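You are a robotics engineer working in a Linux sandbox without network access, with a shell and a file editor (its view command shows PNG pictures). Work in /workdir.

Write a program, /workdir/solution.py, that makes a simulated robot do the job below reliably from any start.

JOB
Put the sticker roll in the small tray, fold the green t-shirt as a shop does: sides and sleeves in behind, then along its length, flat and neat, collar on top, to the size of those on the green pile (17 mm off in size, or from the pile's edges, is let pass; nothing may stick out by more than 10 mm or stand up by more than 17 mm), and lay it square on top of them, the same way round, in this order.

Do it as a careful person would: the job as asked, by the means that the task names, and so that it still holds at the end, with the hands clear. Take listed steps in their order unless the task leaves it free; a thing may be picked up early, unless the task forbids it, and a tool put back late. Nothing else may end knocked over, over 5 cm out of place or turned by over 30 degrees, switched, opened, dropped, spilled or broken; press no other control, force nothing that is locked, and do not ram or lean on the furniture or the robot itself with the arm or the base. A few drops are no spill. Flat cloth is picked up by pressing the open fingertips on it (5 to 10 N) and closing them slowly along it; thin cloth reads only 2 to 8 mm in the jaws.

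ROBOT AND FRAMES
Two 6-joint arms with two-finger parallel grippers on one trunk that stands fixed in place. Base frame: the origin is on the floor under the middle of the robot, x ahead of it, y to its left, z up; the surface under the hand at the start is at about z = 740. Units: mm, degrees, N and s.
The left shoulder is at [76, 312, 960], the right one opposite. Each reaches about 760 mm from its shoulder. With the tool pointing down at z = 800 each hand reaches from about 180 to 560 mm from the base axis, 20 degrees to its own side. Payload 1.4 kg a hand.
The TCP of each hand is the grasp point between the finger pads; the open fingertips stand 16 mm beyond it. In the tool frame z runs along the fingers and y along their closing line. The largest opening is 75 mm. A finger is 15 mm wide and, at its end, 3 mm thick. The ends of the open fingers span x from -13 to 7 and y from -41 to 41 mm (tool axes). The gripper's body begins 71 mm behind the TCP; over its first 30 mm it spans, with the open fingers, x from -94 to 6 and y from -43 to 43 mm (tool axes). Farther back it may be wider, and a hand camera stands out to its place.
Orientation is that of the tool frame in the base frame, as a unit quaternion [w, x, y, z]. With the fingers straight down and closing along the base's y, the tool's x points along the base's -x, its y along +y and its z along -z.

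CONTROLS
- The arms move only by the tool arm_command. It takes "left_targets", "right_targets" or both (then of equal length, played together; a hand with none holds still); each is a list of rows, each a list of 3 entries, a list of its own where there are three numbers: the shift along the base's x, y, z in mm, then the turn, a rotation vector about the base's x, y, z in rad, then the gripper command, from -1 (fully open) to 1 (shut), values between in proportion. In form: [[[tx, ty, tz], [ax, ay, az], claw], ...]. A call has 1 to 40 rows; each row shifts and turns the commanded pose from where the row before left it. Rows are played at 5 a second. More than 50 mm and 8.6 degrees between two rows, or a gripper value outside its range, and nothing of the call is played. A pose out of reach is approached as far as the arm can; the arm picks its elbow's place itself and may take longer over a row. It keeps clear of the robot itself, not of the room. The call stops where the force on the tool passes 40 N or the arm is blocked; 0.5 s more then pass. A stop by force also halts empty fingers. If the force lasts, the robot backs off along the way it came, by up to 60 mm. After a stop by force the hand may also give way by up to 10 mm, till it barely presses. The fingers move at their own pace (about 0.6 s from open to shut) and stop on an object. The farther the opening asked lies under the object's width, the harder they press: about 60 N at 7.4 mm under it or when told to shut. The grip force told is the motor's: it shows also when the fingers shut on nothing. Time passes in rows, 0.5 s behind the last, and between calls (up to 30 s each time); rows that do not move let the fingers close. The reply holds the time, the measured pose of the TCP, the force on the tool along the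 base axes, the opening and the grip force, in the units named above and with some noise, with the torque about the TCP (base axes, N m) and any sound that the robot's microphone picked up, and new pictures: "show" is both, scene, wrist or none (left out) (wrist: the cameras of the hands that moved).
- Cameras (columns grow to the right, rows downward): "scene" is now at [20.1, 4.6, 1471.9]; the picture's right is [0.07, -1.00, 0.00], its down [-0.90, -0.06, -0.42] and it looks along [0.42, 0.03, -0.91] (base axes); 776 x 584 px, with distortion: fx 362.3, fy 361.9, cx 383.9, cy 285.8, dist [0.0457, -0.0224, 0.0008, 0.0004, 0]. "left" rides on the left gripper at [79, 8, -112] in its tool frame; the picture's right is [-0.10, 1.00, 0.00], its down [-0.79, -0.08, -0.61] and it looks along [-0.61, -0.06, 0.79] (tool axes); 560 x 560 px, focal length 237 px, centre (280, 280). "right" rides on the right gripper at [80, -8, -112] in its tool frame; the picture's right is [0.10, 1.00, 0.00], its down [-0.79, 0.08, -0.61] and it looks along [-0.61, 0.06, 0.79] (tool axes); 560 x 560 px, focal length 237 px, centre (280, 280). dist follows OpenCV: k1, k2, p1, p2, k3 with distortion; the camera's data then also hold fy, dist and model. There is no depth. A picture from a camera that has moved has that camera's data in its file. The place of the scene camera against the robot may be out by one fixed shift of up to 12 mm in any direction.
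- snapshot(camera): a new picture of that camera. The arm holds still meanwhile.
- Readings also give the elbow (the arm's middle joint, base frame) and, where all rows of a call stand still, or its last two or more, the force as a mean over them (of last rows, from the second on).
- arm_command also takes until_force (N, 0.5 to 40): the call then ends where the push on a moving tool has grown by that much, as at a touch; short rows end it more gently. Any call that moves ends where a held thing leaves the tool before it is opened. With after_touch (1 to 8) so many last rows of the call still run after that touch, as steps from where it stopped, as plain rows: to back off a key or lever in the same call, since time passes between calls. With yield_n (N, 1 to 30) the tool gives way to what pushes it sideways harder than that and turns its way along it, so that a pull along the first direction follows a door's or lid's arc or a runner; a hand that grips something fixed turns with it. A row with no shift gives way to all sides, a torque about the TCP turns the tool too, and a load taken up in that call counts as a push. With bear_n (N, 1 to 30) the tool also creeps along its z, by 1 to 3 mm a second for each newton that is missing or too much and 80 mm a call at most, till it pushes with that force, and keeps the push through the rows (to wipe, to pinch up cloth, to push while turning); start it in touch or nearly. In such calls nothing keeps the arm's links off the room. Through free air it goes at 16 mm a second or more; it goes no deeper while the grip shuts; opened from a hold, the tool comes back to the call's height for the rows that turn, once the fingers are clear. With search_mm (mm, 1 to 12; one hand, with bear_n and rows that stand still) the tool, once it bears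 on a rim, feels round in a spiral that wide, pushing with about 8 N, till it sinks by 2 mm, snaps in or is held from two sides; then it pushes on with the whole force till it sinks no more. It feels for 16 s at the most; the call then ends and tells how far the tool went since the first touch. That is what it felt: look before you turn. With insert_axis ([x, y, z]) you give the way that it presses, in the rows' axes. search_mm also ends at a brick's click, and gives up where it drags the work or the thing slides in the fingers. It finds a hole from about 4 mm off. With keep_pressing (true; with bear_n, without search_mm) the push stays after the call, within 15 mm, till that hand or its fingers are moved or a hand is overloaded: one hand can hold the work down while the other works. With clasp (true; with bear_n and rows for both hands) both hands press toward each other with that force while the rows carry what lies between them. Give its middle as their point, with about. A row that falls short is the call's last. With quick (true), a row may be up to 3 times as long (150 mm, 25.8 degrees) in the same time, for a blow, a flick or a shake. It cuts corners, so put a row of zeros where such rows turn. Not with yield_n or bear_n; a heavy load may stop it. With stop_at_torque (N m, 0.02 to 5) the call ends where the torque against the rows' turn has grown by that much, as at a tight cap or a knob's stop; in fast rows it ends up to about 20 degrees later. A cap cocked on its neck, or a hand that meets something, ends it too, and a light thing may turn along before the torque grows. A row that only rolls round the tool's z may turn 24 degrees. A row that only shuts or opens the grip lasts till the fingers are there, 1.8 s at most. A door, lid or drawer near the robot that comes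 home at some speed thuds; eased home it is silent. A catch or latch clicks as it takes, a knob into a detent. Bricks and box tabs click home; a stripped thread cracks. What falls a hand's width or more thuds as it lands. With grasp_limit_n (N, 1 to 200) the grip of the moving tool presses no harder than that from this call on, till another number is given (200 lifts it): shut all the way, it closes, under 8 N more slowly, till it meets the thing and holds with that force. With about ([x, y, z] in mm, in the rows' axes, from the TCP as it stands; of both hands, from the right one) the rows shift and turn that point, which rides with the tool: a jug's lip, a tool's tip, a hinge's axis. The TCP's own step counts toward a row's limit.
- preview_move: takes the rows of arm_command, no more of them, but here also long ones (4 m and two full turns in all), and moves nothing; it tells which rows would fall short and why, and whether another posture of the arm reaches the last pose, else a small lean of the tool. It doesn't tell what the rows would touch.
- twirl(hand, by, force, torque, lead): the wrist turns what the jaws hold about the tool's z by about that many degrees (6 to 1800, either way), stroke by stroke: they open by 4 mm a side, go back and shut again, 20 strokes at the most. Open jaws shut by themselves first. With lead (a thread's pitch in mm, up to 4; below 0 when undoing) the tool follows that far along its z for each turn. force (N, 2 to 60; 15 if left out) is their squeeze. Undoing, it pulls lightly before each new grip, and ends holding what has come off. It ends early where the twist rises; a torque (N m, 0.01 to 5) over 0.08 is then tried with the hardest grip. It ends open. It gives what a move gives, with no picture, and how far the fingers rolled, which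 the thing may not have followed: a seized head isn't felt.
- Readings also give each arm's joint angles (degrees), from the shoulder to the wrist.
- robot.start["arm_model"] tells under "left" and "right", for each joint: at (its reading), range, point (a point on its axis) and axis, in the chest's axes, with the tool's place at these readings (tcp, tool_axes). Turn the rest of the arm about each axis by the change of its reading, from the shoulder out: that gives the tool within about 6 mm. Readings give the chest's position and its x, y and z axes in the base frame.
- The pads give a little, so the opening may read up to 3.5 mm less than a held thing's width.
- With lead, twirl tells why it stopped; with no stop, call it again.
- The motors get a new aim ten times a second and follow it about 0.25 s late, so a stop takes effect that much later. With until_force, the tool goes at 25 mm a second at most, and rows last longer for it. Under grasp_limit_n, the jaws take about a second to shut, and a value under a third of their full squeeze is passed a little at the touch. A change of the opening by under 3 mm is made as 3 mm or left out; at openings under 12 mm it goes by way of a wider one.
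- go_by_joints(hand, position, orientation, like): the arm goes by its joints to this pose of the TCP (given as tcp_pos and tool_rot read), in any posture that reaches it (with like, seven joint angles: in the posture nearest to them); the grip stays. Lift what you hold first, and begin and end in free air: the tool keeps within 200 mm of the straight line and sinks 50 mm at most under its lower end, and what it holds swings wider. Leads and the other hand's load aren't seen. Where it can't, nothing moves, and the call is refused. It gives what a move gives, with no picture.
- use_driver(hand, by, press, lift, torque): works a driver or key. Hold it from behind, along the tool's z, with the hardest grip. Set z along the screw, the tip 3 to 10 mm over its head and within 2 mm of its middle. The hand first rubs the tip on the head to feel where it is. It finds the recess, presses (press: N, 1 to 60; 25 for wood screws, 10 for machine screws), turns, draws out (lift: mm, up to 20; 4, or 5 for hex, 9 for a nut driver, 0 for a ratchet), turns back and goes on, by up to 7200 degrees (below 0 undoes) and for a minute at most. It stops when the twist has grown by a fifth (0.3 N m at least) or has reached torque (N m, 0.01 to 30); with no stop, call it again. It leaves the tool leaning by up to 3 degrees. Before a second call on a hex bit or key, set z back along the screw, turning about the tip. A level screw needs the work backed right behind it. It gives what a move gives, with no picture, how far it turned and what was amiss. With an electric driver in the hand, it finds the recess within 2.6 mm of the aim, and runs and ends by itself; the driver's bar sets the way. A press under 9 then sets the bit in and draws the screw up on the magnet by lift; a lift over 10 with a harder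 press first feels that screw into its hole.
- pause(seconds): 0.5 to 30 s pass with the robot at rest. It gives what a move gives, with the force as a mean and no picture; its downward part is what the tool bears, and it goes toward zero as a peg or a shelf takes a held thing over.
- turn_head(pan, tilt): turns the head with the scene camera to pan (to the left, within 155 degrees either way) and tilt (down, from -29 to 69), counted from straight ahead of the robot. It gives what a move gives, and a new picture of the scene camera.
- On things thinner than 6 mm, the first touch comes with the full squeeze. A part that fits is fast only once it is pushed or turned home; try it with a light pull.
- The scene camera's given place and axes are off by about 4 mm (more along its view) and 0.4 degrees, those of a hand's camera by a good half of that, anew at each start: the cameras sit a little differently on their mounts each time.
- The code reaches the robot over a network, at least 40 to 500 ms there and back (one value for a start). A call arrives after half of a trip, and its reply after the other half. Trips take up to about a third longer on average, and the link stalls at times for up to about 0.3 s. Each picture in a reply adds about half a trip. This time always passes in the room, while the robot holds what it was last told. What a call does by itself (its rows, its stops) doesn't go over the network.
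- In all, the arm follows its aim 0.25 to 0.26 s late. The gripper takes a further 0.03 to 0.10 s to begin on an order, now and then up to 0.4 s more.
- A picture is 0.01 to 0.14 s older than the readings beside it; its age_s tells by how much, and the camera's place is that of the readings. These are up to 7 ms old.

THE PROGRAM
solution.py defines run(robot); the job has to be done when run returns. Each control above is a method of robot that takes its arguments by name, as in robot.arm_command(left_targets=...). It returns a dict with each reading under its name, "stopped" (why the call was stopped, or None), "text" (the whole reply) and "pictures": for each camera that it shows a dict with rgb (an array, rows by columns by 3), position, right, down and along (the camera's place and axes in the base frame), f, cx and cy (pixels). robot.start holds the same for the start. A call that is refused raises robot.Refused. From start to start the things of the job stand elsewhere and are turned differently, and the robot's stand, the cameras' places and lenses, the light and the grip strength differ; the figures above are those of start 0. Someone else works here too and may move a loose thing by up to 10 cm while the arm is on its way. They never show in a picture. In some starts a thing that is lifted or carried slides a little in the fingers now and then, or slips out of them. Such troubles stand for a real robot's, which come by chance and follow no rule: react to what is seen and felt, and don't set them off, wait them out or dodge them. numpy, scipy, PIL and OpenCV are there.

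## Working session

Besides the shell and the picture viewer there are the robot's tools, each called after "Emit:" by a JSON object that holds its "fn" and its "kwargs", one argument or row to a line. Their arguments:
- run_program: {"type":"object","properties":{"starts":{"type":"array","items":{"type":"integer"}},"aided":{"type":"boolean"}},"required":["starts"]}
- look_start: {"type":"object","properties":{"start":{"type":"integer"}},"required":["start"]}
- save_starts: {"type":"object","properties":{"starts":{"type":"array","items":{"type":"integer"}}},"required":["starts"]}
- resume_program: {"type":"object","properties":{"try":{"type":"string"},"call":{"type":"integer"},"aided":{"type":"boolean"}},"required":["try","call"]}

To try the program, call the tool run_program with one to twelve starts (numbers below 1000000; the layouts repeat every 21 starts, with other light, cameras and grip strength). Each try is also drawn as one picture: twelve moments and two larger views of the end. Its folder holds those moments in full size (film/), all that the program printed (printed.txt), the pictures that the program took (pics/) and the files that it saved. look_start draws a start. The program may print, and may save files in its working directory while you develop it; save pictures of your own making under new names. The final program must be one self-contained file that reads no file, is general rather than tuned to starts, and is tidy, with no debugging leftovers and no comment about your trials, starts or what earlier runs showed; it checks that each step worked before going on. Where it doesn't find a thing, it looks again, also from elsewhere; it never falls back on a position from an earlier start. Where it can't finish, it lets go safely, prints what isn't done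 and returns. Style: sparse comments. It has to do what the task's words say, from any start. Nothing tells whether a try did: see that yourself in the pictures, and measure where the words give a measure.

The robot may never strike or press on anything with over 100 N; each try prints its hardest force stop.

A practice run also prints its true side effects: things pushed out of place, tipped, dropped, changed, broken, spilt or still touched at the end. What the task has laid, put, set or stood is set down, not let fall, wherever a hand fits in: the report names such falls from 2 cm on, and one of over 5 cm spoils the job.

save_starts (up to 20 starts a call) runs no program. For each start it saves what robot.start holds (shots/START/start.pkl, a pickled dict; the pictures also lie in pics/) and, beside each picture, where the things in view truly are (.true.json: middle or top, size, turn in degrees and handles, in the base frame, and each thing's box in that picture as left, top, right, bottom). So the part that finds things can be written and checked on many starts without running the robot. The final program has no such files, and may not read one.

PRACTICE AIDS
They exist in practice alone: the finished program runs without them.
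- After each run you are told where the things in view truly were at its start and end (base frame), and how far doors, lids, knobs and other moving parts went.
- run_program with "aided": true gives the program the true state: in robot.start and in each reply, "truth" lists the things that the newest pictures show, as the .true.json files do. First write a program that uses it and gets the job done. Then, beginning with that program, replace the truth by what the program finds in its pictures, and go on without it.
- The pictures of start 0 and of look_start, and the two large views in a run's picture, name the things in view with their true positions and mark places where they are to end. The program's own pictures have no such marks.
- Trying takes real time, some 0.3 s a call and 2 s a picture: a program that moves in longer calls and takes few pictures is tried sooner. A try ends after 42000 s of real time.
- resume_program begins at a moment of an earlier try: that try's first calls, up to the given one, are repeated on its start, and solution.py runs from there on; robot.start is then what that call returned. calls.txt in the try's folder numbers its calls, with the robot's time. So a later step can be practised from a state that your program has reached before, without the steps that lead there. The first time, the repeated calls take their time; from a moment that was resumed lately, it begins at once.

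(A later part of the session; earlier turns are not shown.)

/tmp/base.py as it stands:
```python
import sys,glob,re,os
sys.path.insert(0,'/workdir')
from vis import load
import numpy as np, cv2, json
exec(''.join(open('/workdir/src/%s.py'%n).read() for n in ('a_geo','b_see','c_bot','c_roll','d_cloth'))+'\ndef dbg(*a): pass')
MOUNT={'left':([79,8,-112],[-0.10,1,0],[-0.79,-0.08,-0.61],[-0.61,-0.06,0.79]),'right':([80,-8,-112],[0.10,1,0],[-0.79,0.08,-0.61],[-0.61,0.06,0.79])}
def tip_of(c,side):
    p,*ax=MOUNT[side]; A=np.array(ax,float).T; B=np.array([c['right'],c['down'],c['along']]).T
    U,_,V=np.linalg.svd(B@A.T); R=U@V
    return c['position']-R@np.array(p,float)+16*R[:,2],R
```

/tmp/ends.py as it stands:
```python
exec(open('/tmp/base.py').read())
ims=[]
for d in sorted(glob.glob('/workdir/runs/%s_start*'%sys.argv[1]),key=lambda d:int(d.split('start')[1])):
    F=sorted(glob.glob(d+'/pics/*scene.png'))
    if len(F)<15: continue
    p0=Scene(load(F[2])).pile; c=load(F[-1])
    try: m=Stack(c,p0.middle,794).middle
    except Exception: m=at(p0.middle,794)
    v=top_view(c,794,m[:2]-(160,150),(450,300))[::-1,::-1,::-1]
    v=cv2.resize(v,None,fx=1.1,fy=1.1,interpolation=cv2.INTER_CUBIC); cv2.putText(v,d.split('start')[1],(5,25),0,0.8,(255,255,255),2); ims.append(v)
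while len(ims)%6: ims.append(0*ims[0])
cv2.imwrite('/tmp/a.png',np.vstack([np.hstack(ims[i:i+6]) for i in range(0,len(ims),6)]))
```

Emit:
{"fn": "run_program", "kwargs": {
  "starts": [163,164,165,166,167,168,169,170,171,172,173,174]
}}

```text
start 163: the program ran to its end; ended at 348 s after 251 calls; force stops 0; side effects: none; picture: runs/057_start163/film.png
truly, at the start (base frame, mm): sticker roll middle [454.0, 321.0, 754.0], turned 3.0 degrees; prize dish top [642.0, -269.0, 744.0], turned -175.0 degrees; green t-shirt middle [419.0, 39.0, 742.0], its own corners (two of the hem, then the upper outer ends) [[548.0, 294.0, 742.0], [219.0, 243.0, 742.0], [186.0, -112.0, 743.0], [685.0, -36.0, 743.0]], the middle of its top edge [449.0, -161.0, 742.0], 100% lying open; folded green t-shirt middle [430.0, -314.0, 771.0], turned -75.0 degrees; folded green t-shirt middle [429.0, -305.0, 750.0], turned -78.0 degrees; small tray middle [642.0, -269.0, 751.0], turned -175.0 degrees
truly, at the end (base frame, mm): sticker roll middle [640.0, -271.0, 758.0], turned -73.0 degrees; prize dish top [642.0, -269.0, 744.0], turned -175.0 degrees; green t-shirt middle [405.0, -299.0, 792.0], its own corners (two of the hem, then the upper outer ends) [[467.0, -207.0, 786.0], [480.0, -311.0, 794.0], [456.0, -233.0, 793.0], [471.0, -315.0, 801.0]], the middle of its top edge [517.0, -278.0, 783.0], 29% lying open; folded green t-shirt middle [418.0, -291.0, 771.0], turned -74.0 degrees; folded green t-shirt middle [420.0, -285.0, 750.0], turned -75.0 degrees
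Done.

start 164: the program ran to its end; ended at 415 s after 260 calls; force stops 0; side effects: none; picture: runs/057_start164/film.png
truly, at the start (base frame, mm): sticker roll middle [498.0, 348.0, 754.0], turned -116.0 degrees; prize dish top [597.0, -317.0, 744.0], turned 174.0 degrees; green t-shirt middle [438.0, 66.0, 742.0], its own corners (two of the hem, then the upper outer ends) [[613.0, 291.0, 742.0], [280.0, 304.0, 742.0], [181.0, -39.0, 743.0], [685.0, -59.0, 743.0]], the middle of its top edge [430.0, -137.0, 742.0], 100% lying open; folded green t-shirt middle [383.0, -299.0, 771.0], turned -109.0 degrees; folded green t-shirt middle [382.0, -298.0, 750.0], turned -112.0 degrees
truly, at the end (base frame, mm): sticker roll middle [602.0, -320.0, 758.0], turned 160.0 degrees; prize dish top [597.0, -317.0, 744.0], turned 174.0 degrees; green t-shirt middle [369.0, -298.0, 793.0], its own corners (two of the hem, then the upper outer ends) [[478.0, -261.0, 786.0], [441.0, -357.0, 787.0], [445.0, -251.0, 792.0], [393.0, -356.0, 795.0]], the middle of its top edge [484.0, -316.0, 783.0], 27% lying open; folded green t-shirt middle [384.0, -301.0, 771.0], turned -106.0 degrees; folded green t-shirt middle [384.0, -304.0, 750.0], turned -106.0 degrees
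Done.

start 165: the program ran to its end; ended at 360 s after 262 calls; force stops 0; side effects: none; picture: runs/057_start165/film.png
truly, at the start (base frame, mm): sticker roll middle [405.0, 351.0, 754.0], turned -90.0 degrees; prize dish top [640.0, -318.0, 744.0], turned -173.0 degrees; green t-shirt middle [412.0, 42.0, 742.0], its own corners (two of the hem, then the upper outer ends) [[540.0, 297.0, 742.0], [211.0, 245.0, 742.0], [181.0, -111.0, 743.0], [679.0, -32.0, 743.0]], the middle of its top edge [444.0, -158.0, 742.0], 100% lying open; folded green t-shirt middle [433.0, -318.0, 771.0], turned -79.0 degrees; folded green t-shirt middle [433.0, -311.0, 750.0], turned -81.0 degrees; footstool leg middle [547.0, 690.0, 619.0], turned -175.0 degrees; small tray middle [640.0, -318.0, 751.0], turned -173.0 degrees
truly, at the end (base frame, mm): sticker roll middle [637.0, -322.0, 758.0], turned 178.0 degrees; prize dish top [640.0, -318.0, 744.0], turned -173.0 degrees; green t-shirt middle [413.0, -321.0, 792.0], its own corners (two of the hem, then the upper outer ends) [[487.0, -257.0, 789.0], [492.0, -328.0, 788.0], [463.0, -257.0, 794.0], [476.0, -356.0, 799.0]], the middle of its top edge [526.0, -300.0, 783.0], 28% lying open; folded green t-shirt middle [431.0, -315.0, 771.0], turned -79.0 degrees; folded green t-shirt middle [433.0, -310.0, 750.0], turned -80.0 degrees
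Done.

start 166: the program ran to its end; ended at 385 s after 305 calls; force stops 0; side effects: none; picture: runs/057_start166/film.png
truly, at the start (base frame, mm): sticker roll middle [358.0, 362.0, 754.0], turned -148.0 degrees; prize dish top [657.0, -238.0, 744.0], turned -175.0 degrees; green t-shirt middle [427.0, 90.0, 742.0], its own corners (two of the hem, then the upper outer ends) [[555.0, 346.0, 742.0], [226.0, 293.0, 742.0], [196.0, -63.0, 743.0], [694.0, 17.0, 743.0]], the middle of its top edge [459.0, -110.0, 742.0], 100% lying open; folded green t-shirt middle [462.0, -289.0, 771.0], turned -82.0 degrees; folded green t-shirt middle [461.0, -284.0, 750.0], turned -84.0 degrees; small tray middle [657.0, -238.0, 751.0], turned -175.0 degrees
truly, at the end (base frame, mm): sticker roll middle [658.0, -238.0, 758.0], turned 128.0 degrees; prize dish top [657.0, -238.0, 744.0], turned -175.0 degrees; green t-shirt middle [450.0, -275.0, 792.0], its own corners (two of the hem, then the upper outer ends) [[533.0, -217.0, 788.0], [558.0, -295.0, 786.0], [482.0, -201.0, 793.0], [513.0, -302.0, 796.0]], the middle of its top edge [559.0, -250.0, 783.0], 27% lying open; folded green t-shirt middle [461.0, -274.0, 771.0], turned -79.0 degrees; folded green t-shirt middle [463.0, -274.0, 750.0], turned -79.0 degrees
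Not done in full: the shirt lies on the pile, but seems 17 mm off its size or edges.

start 167: the program ran to its end; ended at 447 s after 292 calls; force stops 0; side effects: none; picture: runs/057_start167/film.png
truly, at the start (base frame, mm): sticker roll middle [454.0, 275.0, 754.0], turned 110.0 degrees; prize dish top [615.0, -391.0, 744.0], turned -180.0 degrees; green t-shirt middle [422.0, -35.0, 742.0], its own corners (two of the hem, then the upper outer ends) [[576.0, 206.0, 742.0], [244.0, 188.0, 742.0], [177.0, -163.0, 743.0], [681.0, -135.0, 743.0]], the middle of its top edge [433.0, -237.0, 742.0], 100% lying open; folded green t-shirt middle [411.0, -398.0, 771.0], turned -85.0 degrees; folded green t-shirt middle [411.0, -391.0, 750.0], turned -88.0 degrees; small tray middle [615.0, -391.0, 751.0], turned -180.0 degrees
truly, at the end (base frame, mm): sticker roll middle [627.0, -393.0, 758.0], turned 21.0 degrees; prize dish top [615.0, -391.0, 744.0], turned -180.0 degrees; green t-shirt middle [400.0, -398.0, 792.0], its own corners (two of the hem, then the upper outer ends) [[490.0, -346.0, 786.0], [497.0, -413.0, 788.0], [449.0, -343.0, 791.0], [462.0, -440.0, 796.0]], the middle of its top edge [509.0, -383.0, 783.0], 28% lying open; folded green t-shirt middle [410.0, -399.0, 771.0], turned -85.0 degrees; folded green t-shirt middle [412.0, -391.0, 750.0], turned -87.0 degrees
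Trying again: the roll slipped out of the fingers.
Done.

start 168: the program ran to its end; ended at 373 s after 272 calls; force stops 0; side effects: none; picture: runs/057_start168/film.png
truly, at the start (base frame, mm): sticker roll middle [529.0, 326.0, 754.0], turned 89.0 degrees; prize dish top [611.0, -279.0, 744.0], turned 167.0 degrees; green t-shirt middle [449.0, 52.0, 742.0], its own corners (two of the hem, then the upper outer ends) [[615.0, 283.0, 742.0], [282.0, 283.0, 742.0], [196.0, -63.0, 743.0], [701.0, -63.0, 743.0]], the middle of its top edge [448.0, -151.0, 742.0], 100% lying open; folded green t-shirt middle [395.0, -293.0, 771.0], turned -88.0 degrees; folded green t-shirt middle [396.0, -287.0, 750.0], turned -91.0 degrees; small tray middle [611.0, -279.0, 751.0], turned 167.0 degrees
truly, at the end (base frame, mm): sticker roll middle [613.0, -279.0, 758.0], turned 14.0 degrees; prize dish top [611.0, -279.0, 744.0], turned 167.0 degrees; green t-shirt middle [389.0, -293.0, 792.0], its own corners (two of the hem, then the upper outer ends) [[475.0, -229.0, 786.0], [482.0, -326.0, 787.0], [459.0, -247.0, 790.0], [442.0, -338.0, 797.0]], the middle of its top edge [495.0, -272.0, 783.0], 28% lying open; folded green t-shirt middle [396.0, -289.0, 771.0], turned -86.0 degrees; folded green t-shirt middle [397.0, -281.0, 750.0], turned -87.0 degrees
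Done.

start 169: the program ran to its end; ended at 362 s after 292 calls; force stops 0; side effects: none; picture: runs/057_start169/film.png
truly, at the start (base frame, mm): sticker roll middle [339.0, 261.0, 754.0], turned 170.0 degrees; prize dish top [627.0, -376.0, 744.0], turned -180.0 degrees; green t-shirt middle [427.0, -12.0, 742.0], its own corners (two of the hem, then the upper outer ends) [[577.0, 231.0, 742.0], [245.0, 208.0, 742.0], [184.0, -144.0, 743.0], [687.0, -109.0, 743.0]], the middle of its top edge [442.0, -214.0, 742.0], 100% lying open; folded green t-shirt middle [424.0, -375.0, 771.0], turned -83.0 degrees; folded green t-shirt middle [424.0, -367.0, 750.0], turned -86.0 degrees; small tray middle [627.0, -376.0, 751.0], turned -180.0 degrees
truly, at the end (base frame, mm): sticker roll middle [630.0, -377.0, 758.0], turned 88.0 degrees; prize dish top [627.0, -376.0, 744.0], turned -180.0 degrees; green t-shirt middle [403.0, -369.0, 792.0], its own corners (two of the hem, then the upper outer ends) [[492.0, -335.0, 786.0], [480.0, -413.0, 790.0], [472.0, -337.0, 792.0], [468.0, -408.0, 799.0]], the middle of its top edge [516.0, -350.0, 783.0], 29% lying open; folded green t-shirt middle [416.0, -370.0, 771.0], turned -86.0 degrees; folded green t-shirt middle [421.0, -366.0, 750.0], turned -87.0 degrees
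Trying again: the roll slipped out of the fingers.
Done.

start 170: the program ran to its end; ended at 391 s after 262 calls; force stops 0; side effects: none; picture: runs/057_start170/film.png
truly, at the start (base frame, mm): sticker roll middle [323.0, 312.0, 754.0], turned 46.0 degrees; prize dish top [631.0, -318.0, 744.0], turned -167.0 degrees; green t-shirt middle [405.0, 5.0, 742.0], its own corners (two of the hem, then the upper outer ends) [[526.0, 264.0, 742.0], [198.0, 202.0, 742.0], [179.0, -155.0, 743.0], [675.0, -60.0, 743.0]], the middle of its top edge [443.0, -194.0, 742.0], 100% lying open; folded green t-shirt middle [423.0, -343.0, 771.0], turned -85.0 degrees; folded green t-shirt middle [421.0, -342.0, 750.0], turned -88.0 degrees; small tray middle [631.0, -318.0, 751.0], turned -167.0 degrees
truly, at the end (base frame, mm): sticker roll middle [635.0, -318.0, 758.0], turned -31.0 degrees; prize dish top [631.0, -318.0, 744.0], turned -167.0 degrees; green t-shirt middle [405.0, -340.0, 792.0], its own corners (two of the hem, then the upper outer ends) [[491.0, -287.0, 785.0], [484.0, -358.0, 787.0], [445.0, -265.0, 795.0], [463.0, -375.0, 802.0]], the middle of its top edge [518.0, -332.0, 783.0], 27% lying open; folded green t-shirt middle [420.0, -342.0, 771.0], turned -84.0 degrees; folded green t-shirt middle [420.0, -342.0, 750.0], turned -86.0 degrees
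Done.

start 171: the program ran to its end; ended at 399 s after 248 calls; force stops 0; side effects: none; picture: runs/057_start171/film.png
truly, at the start (base frame, mm): sticker roll middle [402.0, 421.0, 754.0], turned 55.0 degrees; prize dish top [621.0, -303.0, 744.0], turned 170.0 degrees; green t-shirt middle [415.0, 85.0, 742.0], its own corners (two of the hem, then the upper outer ends) [[553.0, 335.0, 742.0], [222.0, 295.0, 742.0], [178.0, -59.0, 743.0], [679.0, 1.0, 743.0]], the middle of its top edge [439.0, -116.0, 742.0], 100% lying open; folded green t-shirt middle [406.0, -259.0, 771.0], turned -86.0 degrees; folded green t-shirt middle [405.0, -256.0, 750.0], turned -89.0 degrees
truly, at the end (base frame, mm): sticker roll middle [620.0, -309.0, 758.0], turned -41.0 degrees; prize dish top [621.0, -303.0, 744.0], turned 170.0 degrees; green t-shirt middle [381.0, -261.0, 793.0], its own corners (two of the hem, then the upper outer ends) [[462.0, -214.0, 792.0], [446.0, -283.0, 792.0], [443.0, -204.0, 795.0], [442.0, -304.0, 801.0]], the middle of its top edge [500.0, -244.0, 783.0], 28% lying open; folded green t-shirt middle [401.0, -255.0, 771.0], turned -87.0 degrees; folded green t-shirt middle [403.0, -254.0, 750.0], turned -89.0 degrees
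Done.

start 172: the program ran to its end; ended at 309 s after 248 calls; force stops 0; side effects: none; picture: runs/057_start172/film.png
truly, at the start (base frame, mm): sticker roll middle [425.0, 365.0, 754.0], turned 29.0 degrees; prize dish top [601.0, -327.0, 744.0], turned 173.0 degrees; green t-shirt middle [439.0, 47.0, 742.0], its own corners (two of the hem, then the upper outer ends) [[610.0, 276.0, 742.0], [277.0, 282.0, 742.0], [185.0, -63.0, 743.0], [690.0, -72.0, 743.0]], the middle of its top edge [436.0, -156.0, 742.0], 100% lying open; folded green t-shirt middle [386.0, -316.0, 771.0], turned -77.0 degrees; folded green t-shirt middle [384.0, -309.0, 750.0], turned -80.0 degrees; small tray middle [601.0, -327.0, 751.0], turned 173.0 degrees
truly, at the end (base frame, mm): sticker roll middle [598.0, -326.0, 758.0], turned -65.0 degrees; prize dish top [601.0, -327.0, 744.0], turned 173.0 degrees; green t-shirt middle [370.0, -316.0, 793.0], its own corners (two of the hem, then the upper outer ends) [[453.0, -256.0, 786.0], [454.0, -322.0, 787.0], [420.0, -246.0, 793.0], [438.0, -350.0, 801.0]], the middle of its top edge [478.0, -290.0, 783.0], 27% lying open; folded green t-shirt middle [380.0, -312.0, 771.0], turned -76.0 degrees; folded green t-shirt middle [382.0, -307.0, 750.0], turned -80.0 degrees
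Done.

start 173: the program ran to its end; ended at 339 s after 266 calls; force stops 0; side effects: none; picture: runs/057_start173/film.png
truly, at the start (base frame, mm): sticker roll middle [315.0, 269.0, 754.0], turned -128.0 degrees; prize dish top [649.0, -321.0, 744.0], turned -179.0 degrees; green t-shirt middle [435.0, 8.0, 742.0], its own corners (two of the hem, then the upper outer ends) [[566.0, 261.0, 742.0], [237.0, 214.0, 742.0], [201.0, -141.0, 743.0], [701.0, -70.0, 743.0]], the middle of its top edge [463.0, -193.0, 742.0], 100% lying open; folded green t-shirt middle [443.0, -347.0, 771.0], turned -85.0 degrees; folded green t-shirt middle [441.0, -345.0, 750.0], turned -88.0 degrees
truly, at the end (base frame, mm): sticker roll middle [651.0, -318.0, 758.0], turned 156.0 degrees; prize dish top [649.0, -321.0, 744.0], turned -179.0 degrees; green t-shirt middle [418.0, -336.0, 792.0], its own corners (two of the hem, then the upper outer ends) [[498.0, -297.0, 786.0], [498.0, -367.0, 789.0], [486.0, -291.0, 793.0], [488.0, -375.0, 797.0]], the middle of its top edge [534.0, -317.0, 783.0], 28% lying open; folded green t-shirt middle [429.0, -338.0, 771.0], turned -84.0 degrees; folded green t-shirt middle [431.0, -339.0, 750.0], turned -87.0 degrees
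Done.

start 174: the program ran to its end; ended at 384 s after 264 calls; force stops 0; side effects: none; picture: runs/057_start174/film.png
truly, at the start (base frame, mm): sticker roll middle [437.0, 368.0, 754.0], turned -34.0 degrees; prize dish top [658.0, -340.0, 744.0], turned -178.0 degrees; green t-shirt middle [444.0, 16.0, 742.0], its own corners (two of the hem, then the upper outer ends) [[584.0, 264.0, 742.0], [253.0, 228.0, 742.0], [206.0, -126.0, 743.0], [707.0, -71.0, 743.0]], the middle of its top edge [466.0, -186.0, 742.0], 100% lying open; folded green t-shirt middle [451.0, -349.0, 771.0], turned -84.0 degrees; folded green t-shirt middle [451.0, -344.0, 750.0], turned -86.0 degrees
truly, at the end (base frame, mm): sticker roll middle [656.0, -343.0, 758.0], turned -126.0 degrees; prize dish top [658.0, -340.0, 744.0], turned -178.0 degrees; green t-shirt middle [422.0, -350.0, 792.0], its own corners (two of the hem, then the upper outer ends) [[502.0, -280.0, 786.0], [496.0, -363.0, 786.0], [494.0, -302.0, 787.0], [473.0, -393.0, 798.0]], the middle of its top edge [538.0, -357.0, 783.0], 29% lying open; folded green t-shirt middle [438.0, -347.0, 771.0], turned -88.0 degrees; folded green t-shirt middle [440.0, -346.0, 750.0], turned -88.0 degrees
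Done.
```

```bash
cd /workdir; cat ev2.py | head -80; python3 /tmp/ends.py 057; python3 /tmp/wstat.py 057 2>/dev/null
```

```text
# ev2.py NNN start:x0,y0,x,y,yaw ...  edges beyond the true pile's, camera offset taken from the pile at the start
import sys,glob,re
from vis import *
G={}; exec(open('src/a_geo.py').read()+open('src/b_see.py').read()+'\ndef dbg(*a): pass',G)
for a in sys.argv[2:]:
    k,x0,y0,x,y,h=map(int,re.split('[:,]',a)); h+=90
    F=sorted(glob.glob('runs/%s_start%d/pics/*_scene.png'%(sys.argv[1],k)))
    off=G['Stack'](load(F[2]),np.array([x0,y0,0.])).middle[:2]-(x0,y0)
    mid=np.array([x,y])+off; u,v=G['way'](h),G['way'](h+90)
    o=G['outline'](G['Stack'](load(F[-1]),mid,794).mask)-mid; s,t=o@u[:2],o@v[:2]
    b=np.array([-s.min()-114.5,s.max()-114.5,-t.min()-94.5,t.max()-94.5])-(10.7,-6.3,5.4,0)
    print(k,'cam',off.round(),'fold,collar,right,left',b.round(),'dL %d dW %d'%(round(b[:2].sum()),round(b[2:].sum())))
057_163 one ([251, 248, 251], 91, 9) strip [182, 174, 173, 173, 179] spot 78/96 lay [190] end [170, 170, 183, 188] b [5, -3, 2, 1] dL 1 dW 3
057_164 one ([252, 250, 252], 91, 10) strip [177, 167, 166, 166, 169] spot 80/86 lay [192] end [160, 168, 179, 178] b [2, -1, 3, -7] dL 1 dW -3
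057_165 one ([254, 248, 249], 90, 8) strip [172, 168, 170, 172, 181] spot 85/90 lay [197] end [166, 169, 183, 189] b [9, -6, 1, 1] dL 2 dW 1
057_166 one ([260, 256, 255], 91, 10) strip [165, 165, 163, 166, 176] spot 77/93 lay [189, 192] end [168, 167, 181, 192] b [-1, 3, -14, 18] dL 1 dW 4
057_167 one ([263, 263, 262], 93, 10) strip [168, 167, 170, 173, 185] spot 87/89 lay [189, 185] end [169, 164, 179, 184] b [1, -1, 0, -2] dL 0 dW -1
057_168 one ([250, 252, 253], 96, 10) strip [176, 171, 169, 167, 175] spot 89/80 lay [198, 201] end [163, 168, 181, 187] b [-8, -3, -1, 2] dL -10 dW 0
057_169 one ([260, 258, 259], 99, 9) strip [172, 172, 173, 173, 181] spot 94/82 lay [200, 205] end [174, 179, 195, 196] b [9, -2, 2, 12] dL 7 dW 14
057_170 one ([258, 255, 255], 91, 10) strip [173, 170, 169, 169, 178] spot 80/93 lay [191] end [164, 169, 173, 180] b [0, -6, -7, 1] dL -5 dW -6
057_171 one ([253, 251, 254], 91, 9) strip [169, 166, 164, 170, 183] spot 86/88 lay [190, 192] end [168, 169, 182, 188] b [8, -7, -4, 6] dL 1 dW 2
057_172 one ([255, 255, 256], 97, 9) strip [162, 158, 161, 163, 173] spot 82/84 lay [192, 195] end [153, 164, 183, 189] b [0, -4, -5, 9] dL -4 dW 3
057_173 one ([262, 253, 251], 97, 10) strip [172, 170, 168, 171, 179] spot 93/82 lay [197] end [161, 165, 178, 182] b [1, 1, -8, 3] dL 1 dW -5
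057_174 one ([254, 250, 255], 95, 11) strip [166, 164, 165, 170, 180] spot 82/91 lay [198] end [160, 164, 179, 171] b [4, -2, 2, -9] dL 2 dW -7
```

```bash
cd /workdir && for a in 163:430,-314,418,-291,-74 164:383,-299,384,-301,-106 165:433,-318,431,-315,-79 166:462,-289,461,-274,-79 167:411,-398,410,-399,-85 168:395,-293,396,-289,-86 169:424,-375,416,-370,-86 170:423,-343,420,-342,-84 171:406,-259,401,-255,-87 172:386,-316,380,-312,-76 173:443,-347,429,-338,-84 174:451,-349,438,-347,-88; do python3 ev2.py 057 $a 2>&1 | tail -3; done
```

```text
163 cam [-1.  6.] fold,collar,right,left [-1.  2.  5. -1.] dL 1 dW 3
164 cam [11. -1.] fold,collar,right,left [ 2.  2. -2. -1.] dL 4 dW -3
165 cam [-2. -8.] fold,collar,right,left [ 5. -2.  3.  0.] dL 2 dW 3
166 cam [-3.  1.] fold,collar,right,left [-4.  4. -3.  7.] dL -1 dW 4
167 cam [ 6. -5.] fold,collar,right,left [-3.  3.  0. -3.] dL 0 dW -3
168 cam [-1.  3.] fold,collar,right,left [-9.  2.  1.  1.] dL -7 dW 2
169 cam [10. -3.] fold,collar,right,left [ 4.  4.  8. 11.] dL 8 dW 18
170 cam [-2.  1.] fold,collar,right,left [-7. -0. -7.  3.] dL -7 dW -4
171 cam [ 0. -4.] fold,collar,right,left [3. 0. 1. 4.] dL 3 dW 5
172 cam [-17.   4.] fold,collar,right,left [-6.  1.  0.  3.] dL -5 dW 3
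173 cam [1. 7.] fold,collar,right,left [-6.  7. -3. -5.] dL 1 dW -8
174 cam [-5.  2.] fold,collar,right,left [-3.  4.  3. -7.] dL 1 dW -5
```

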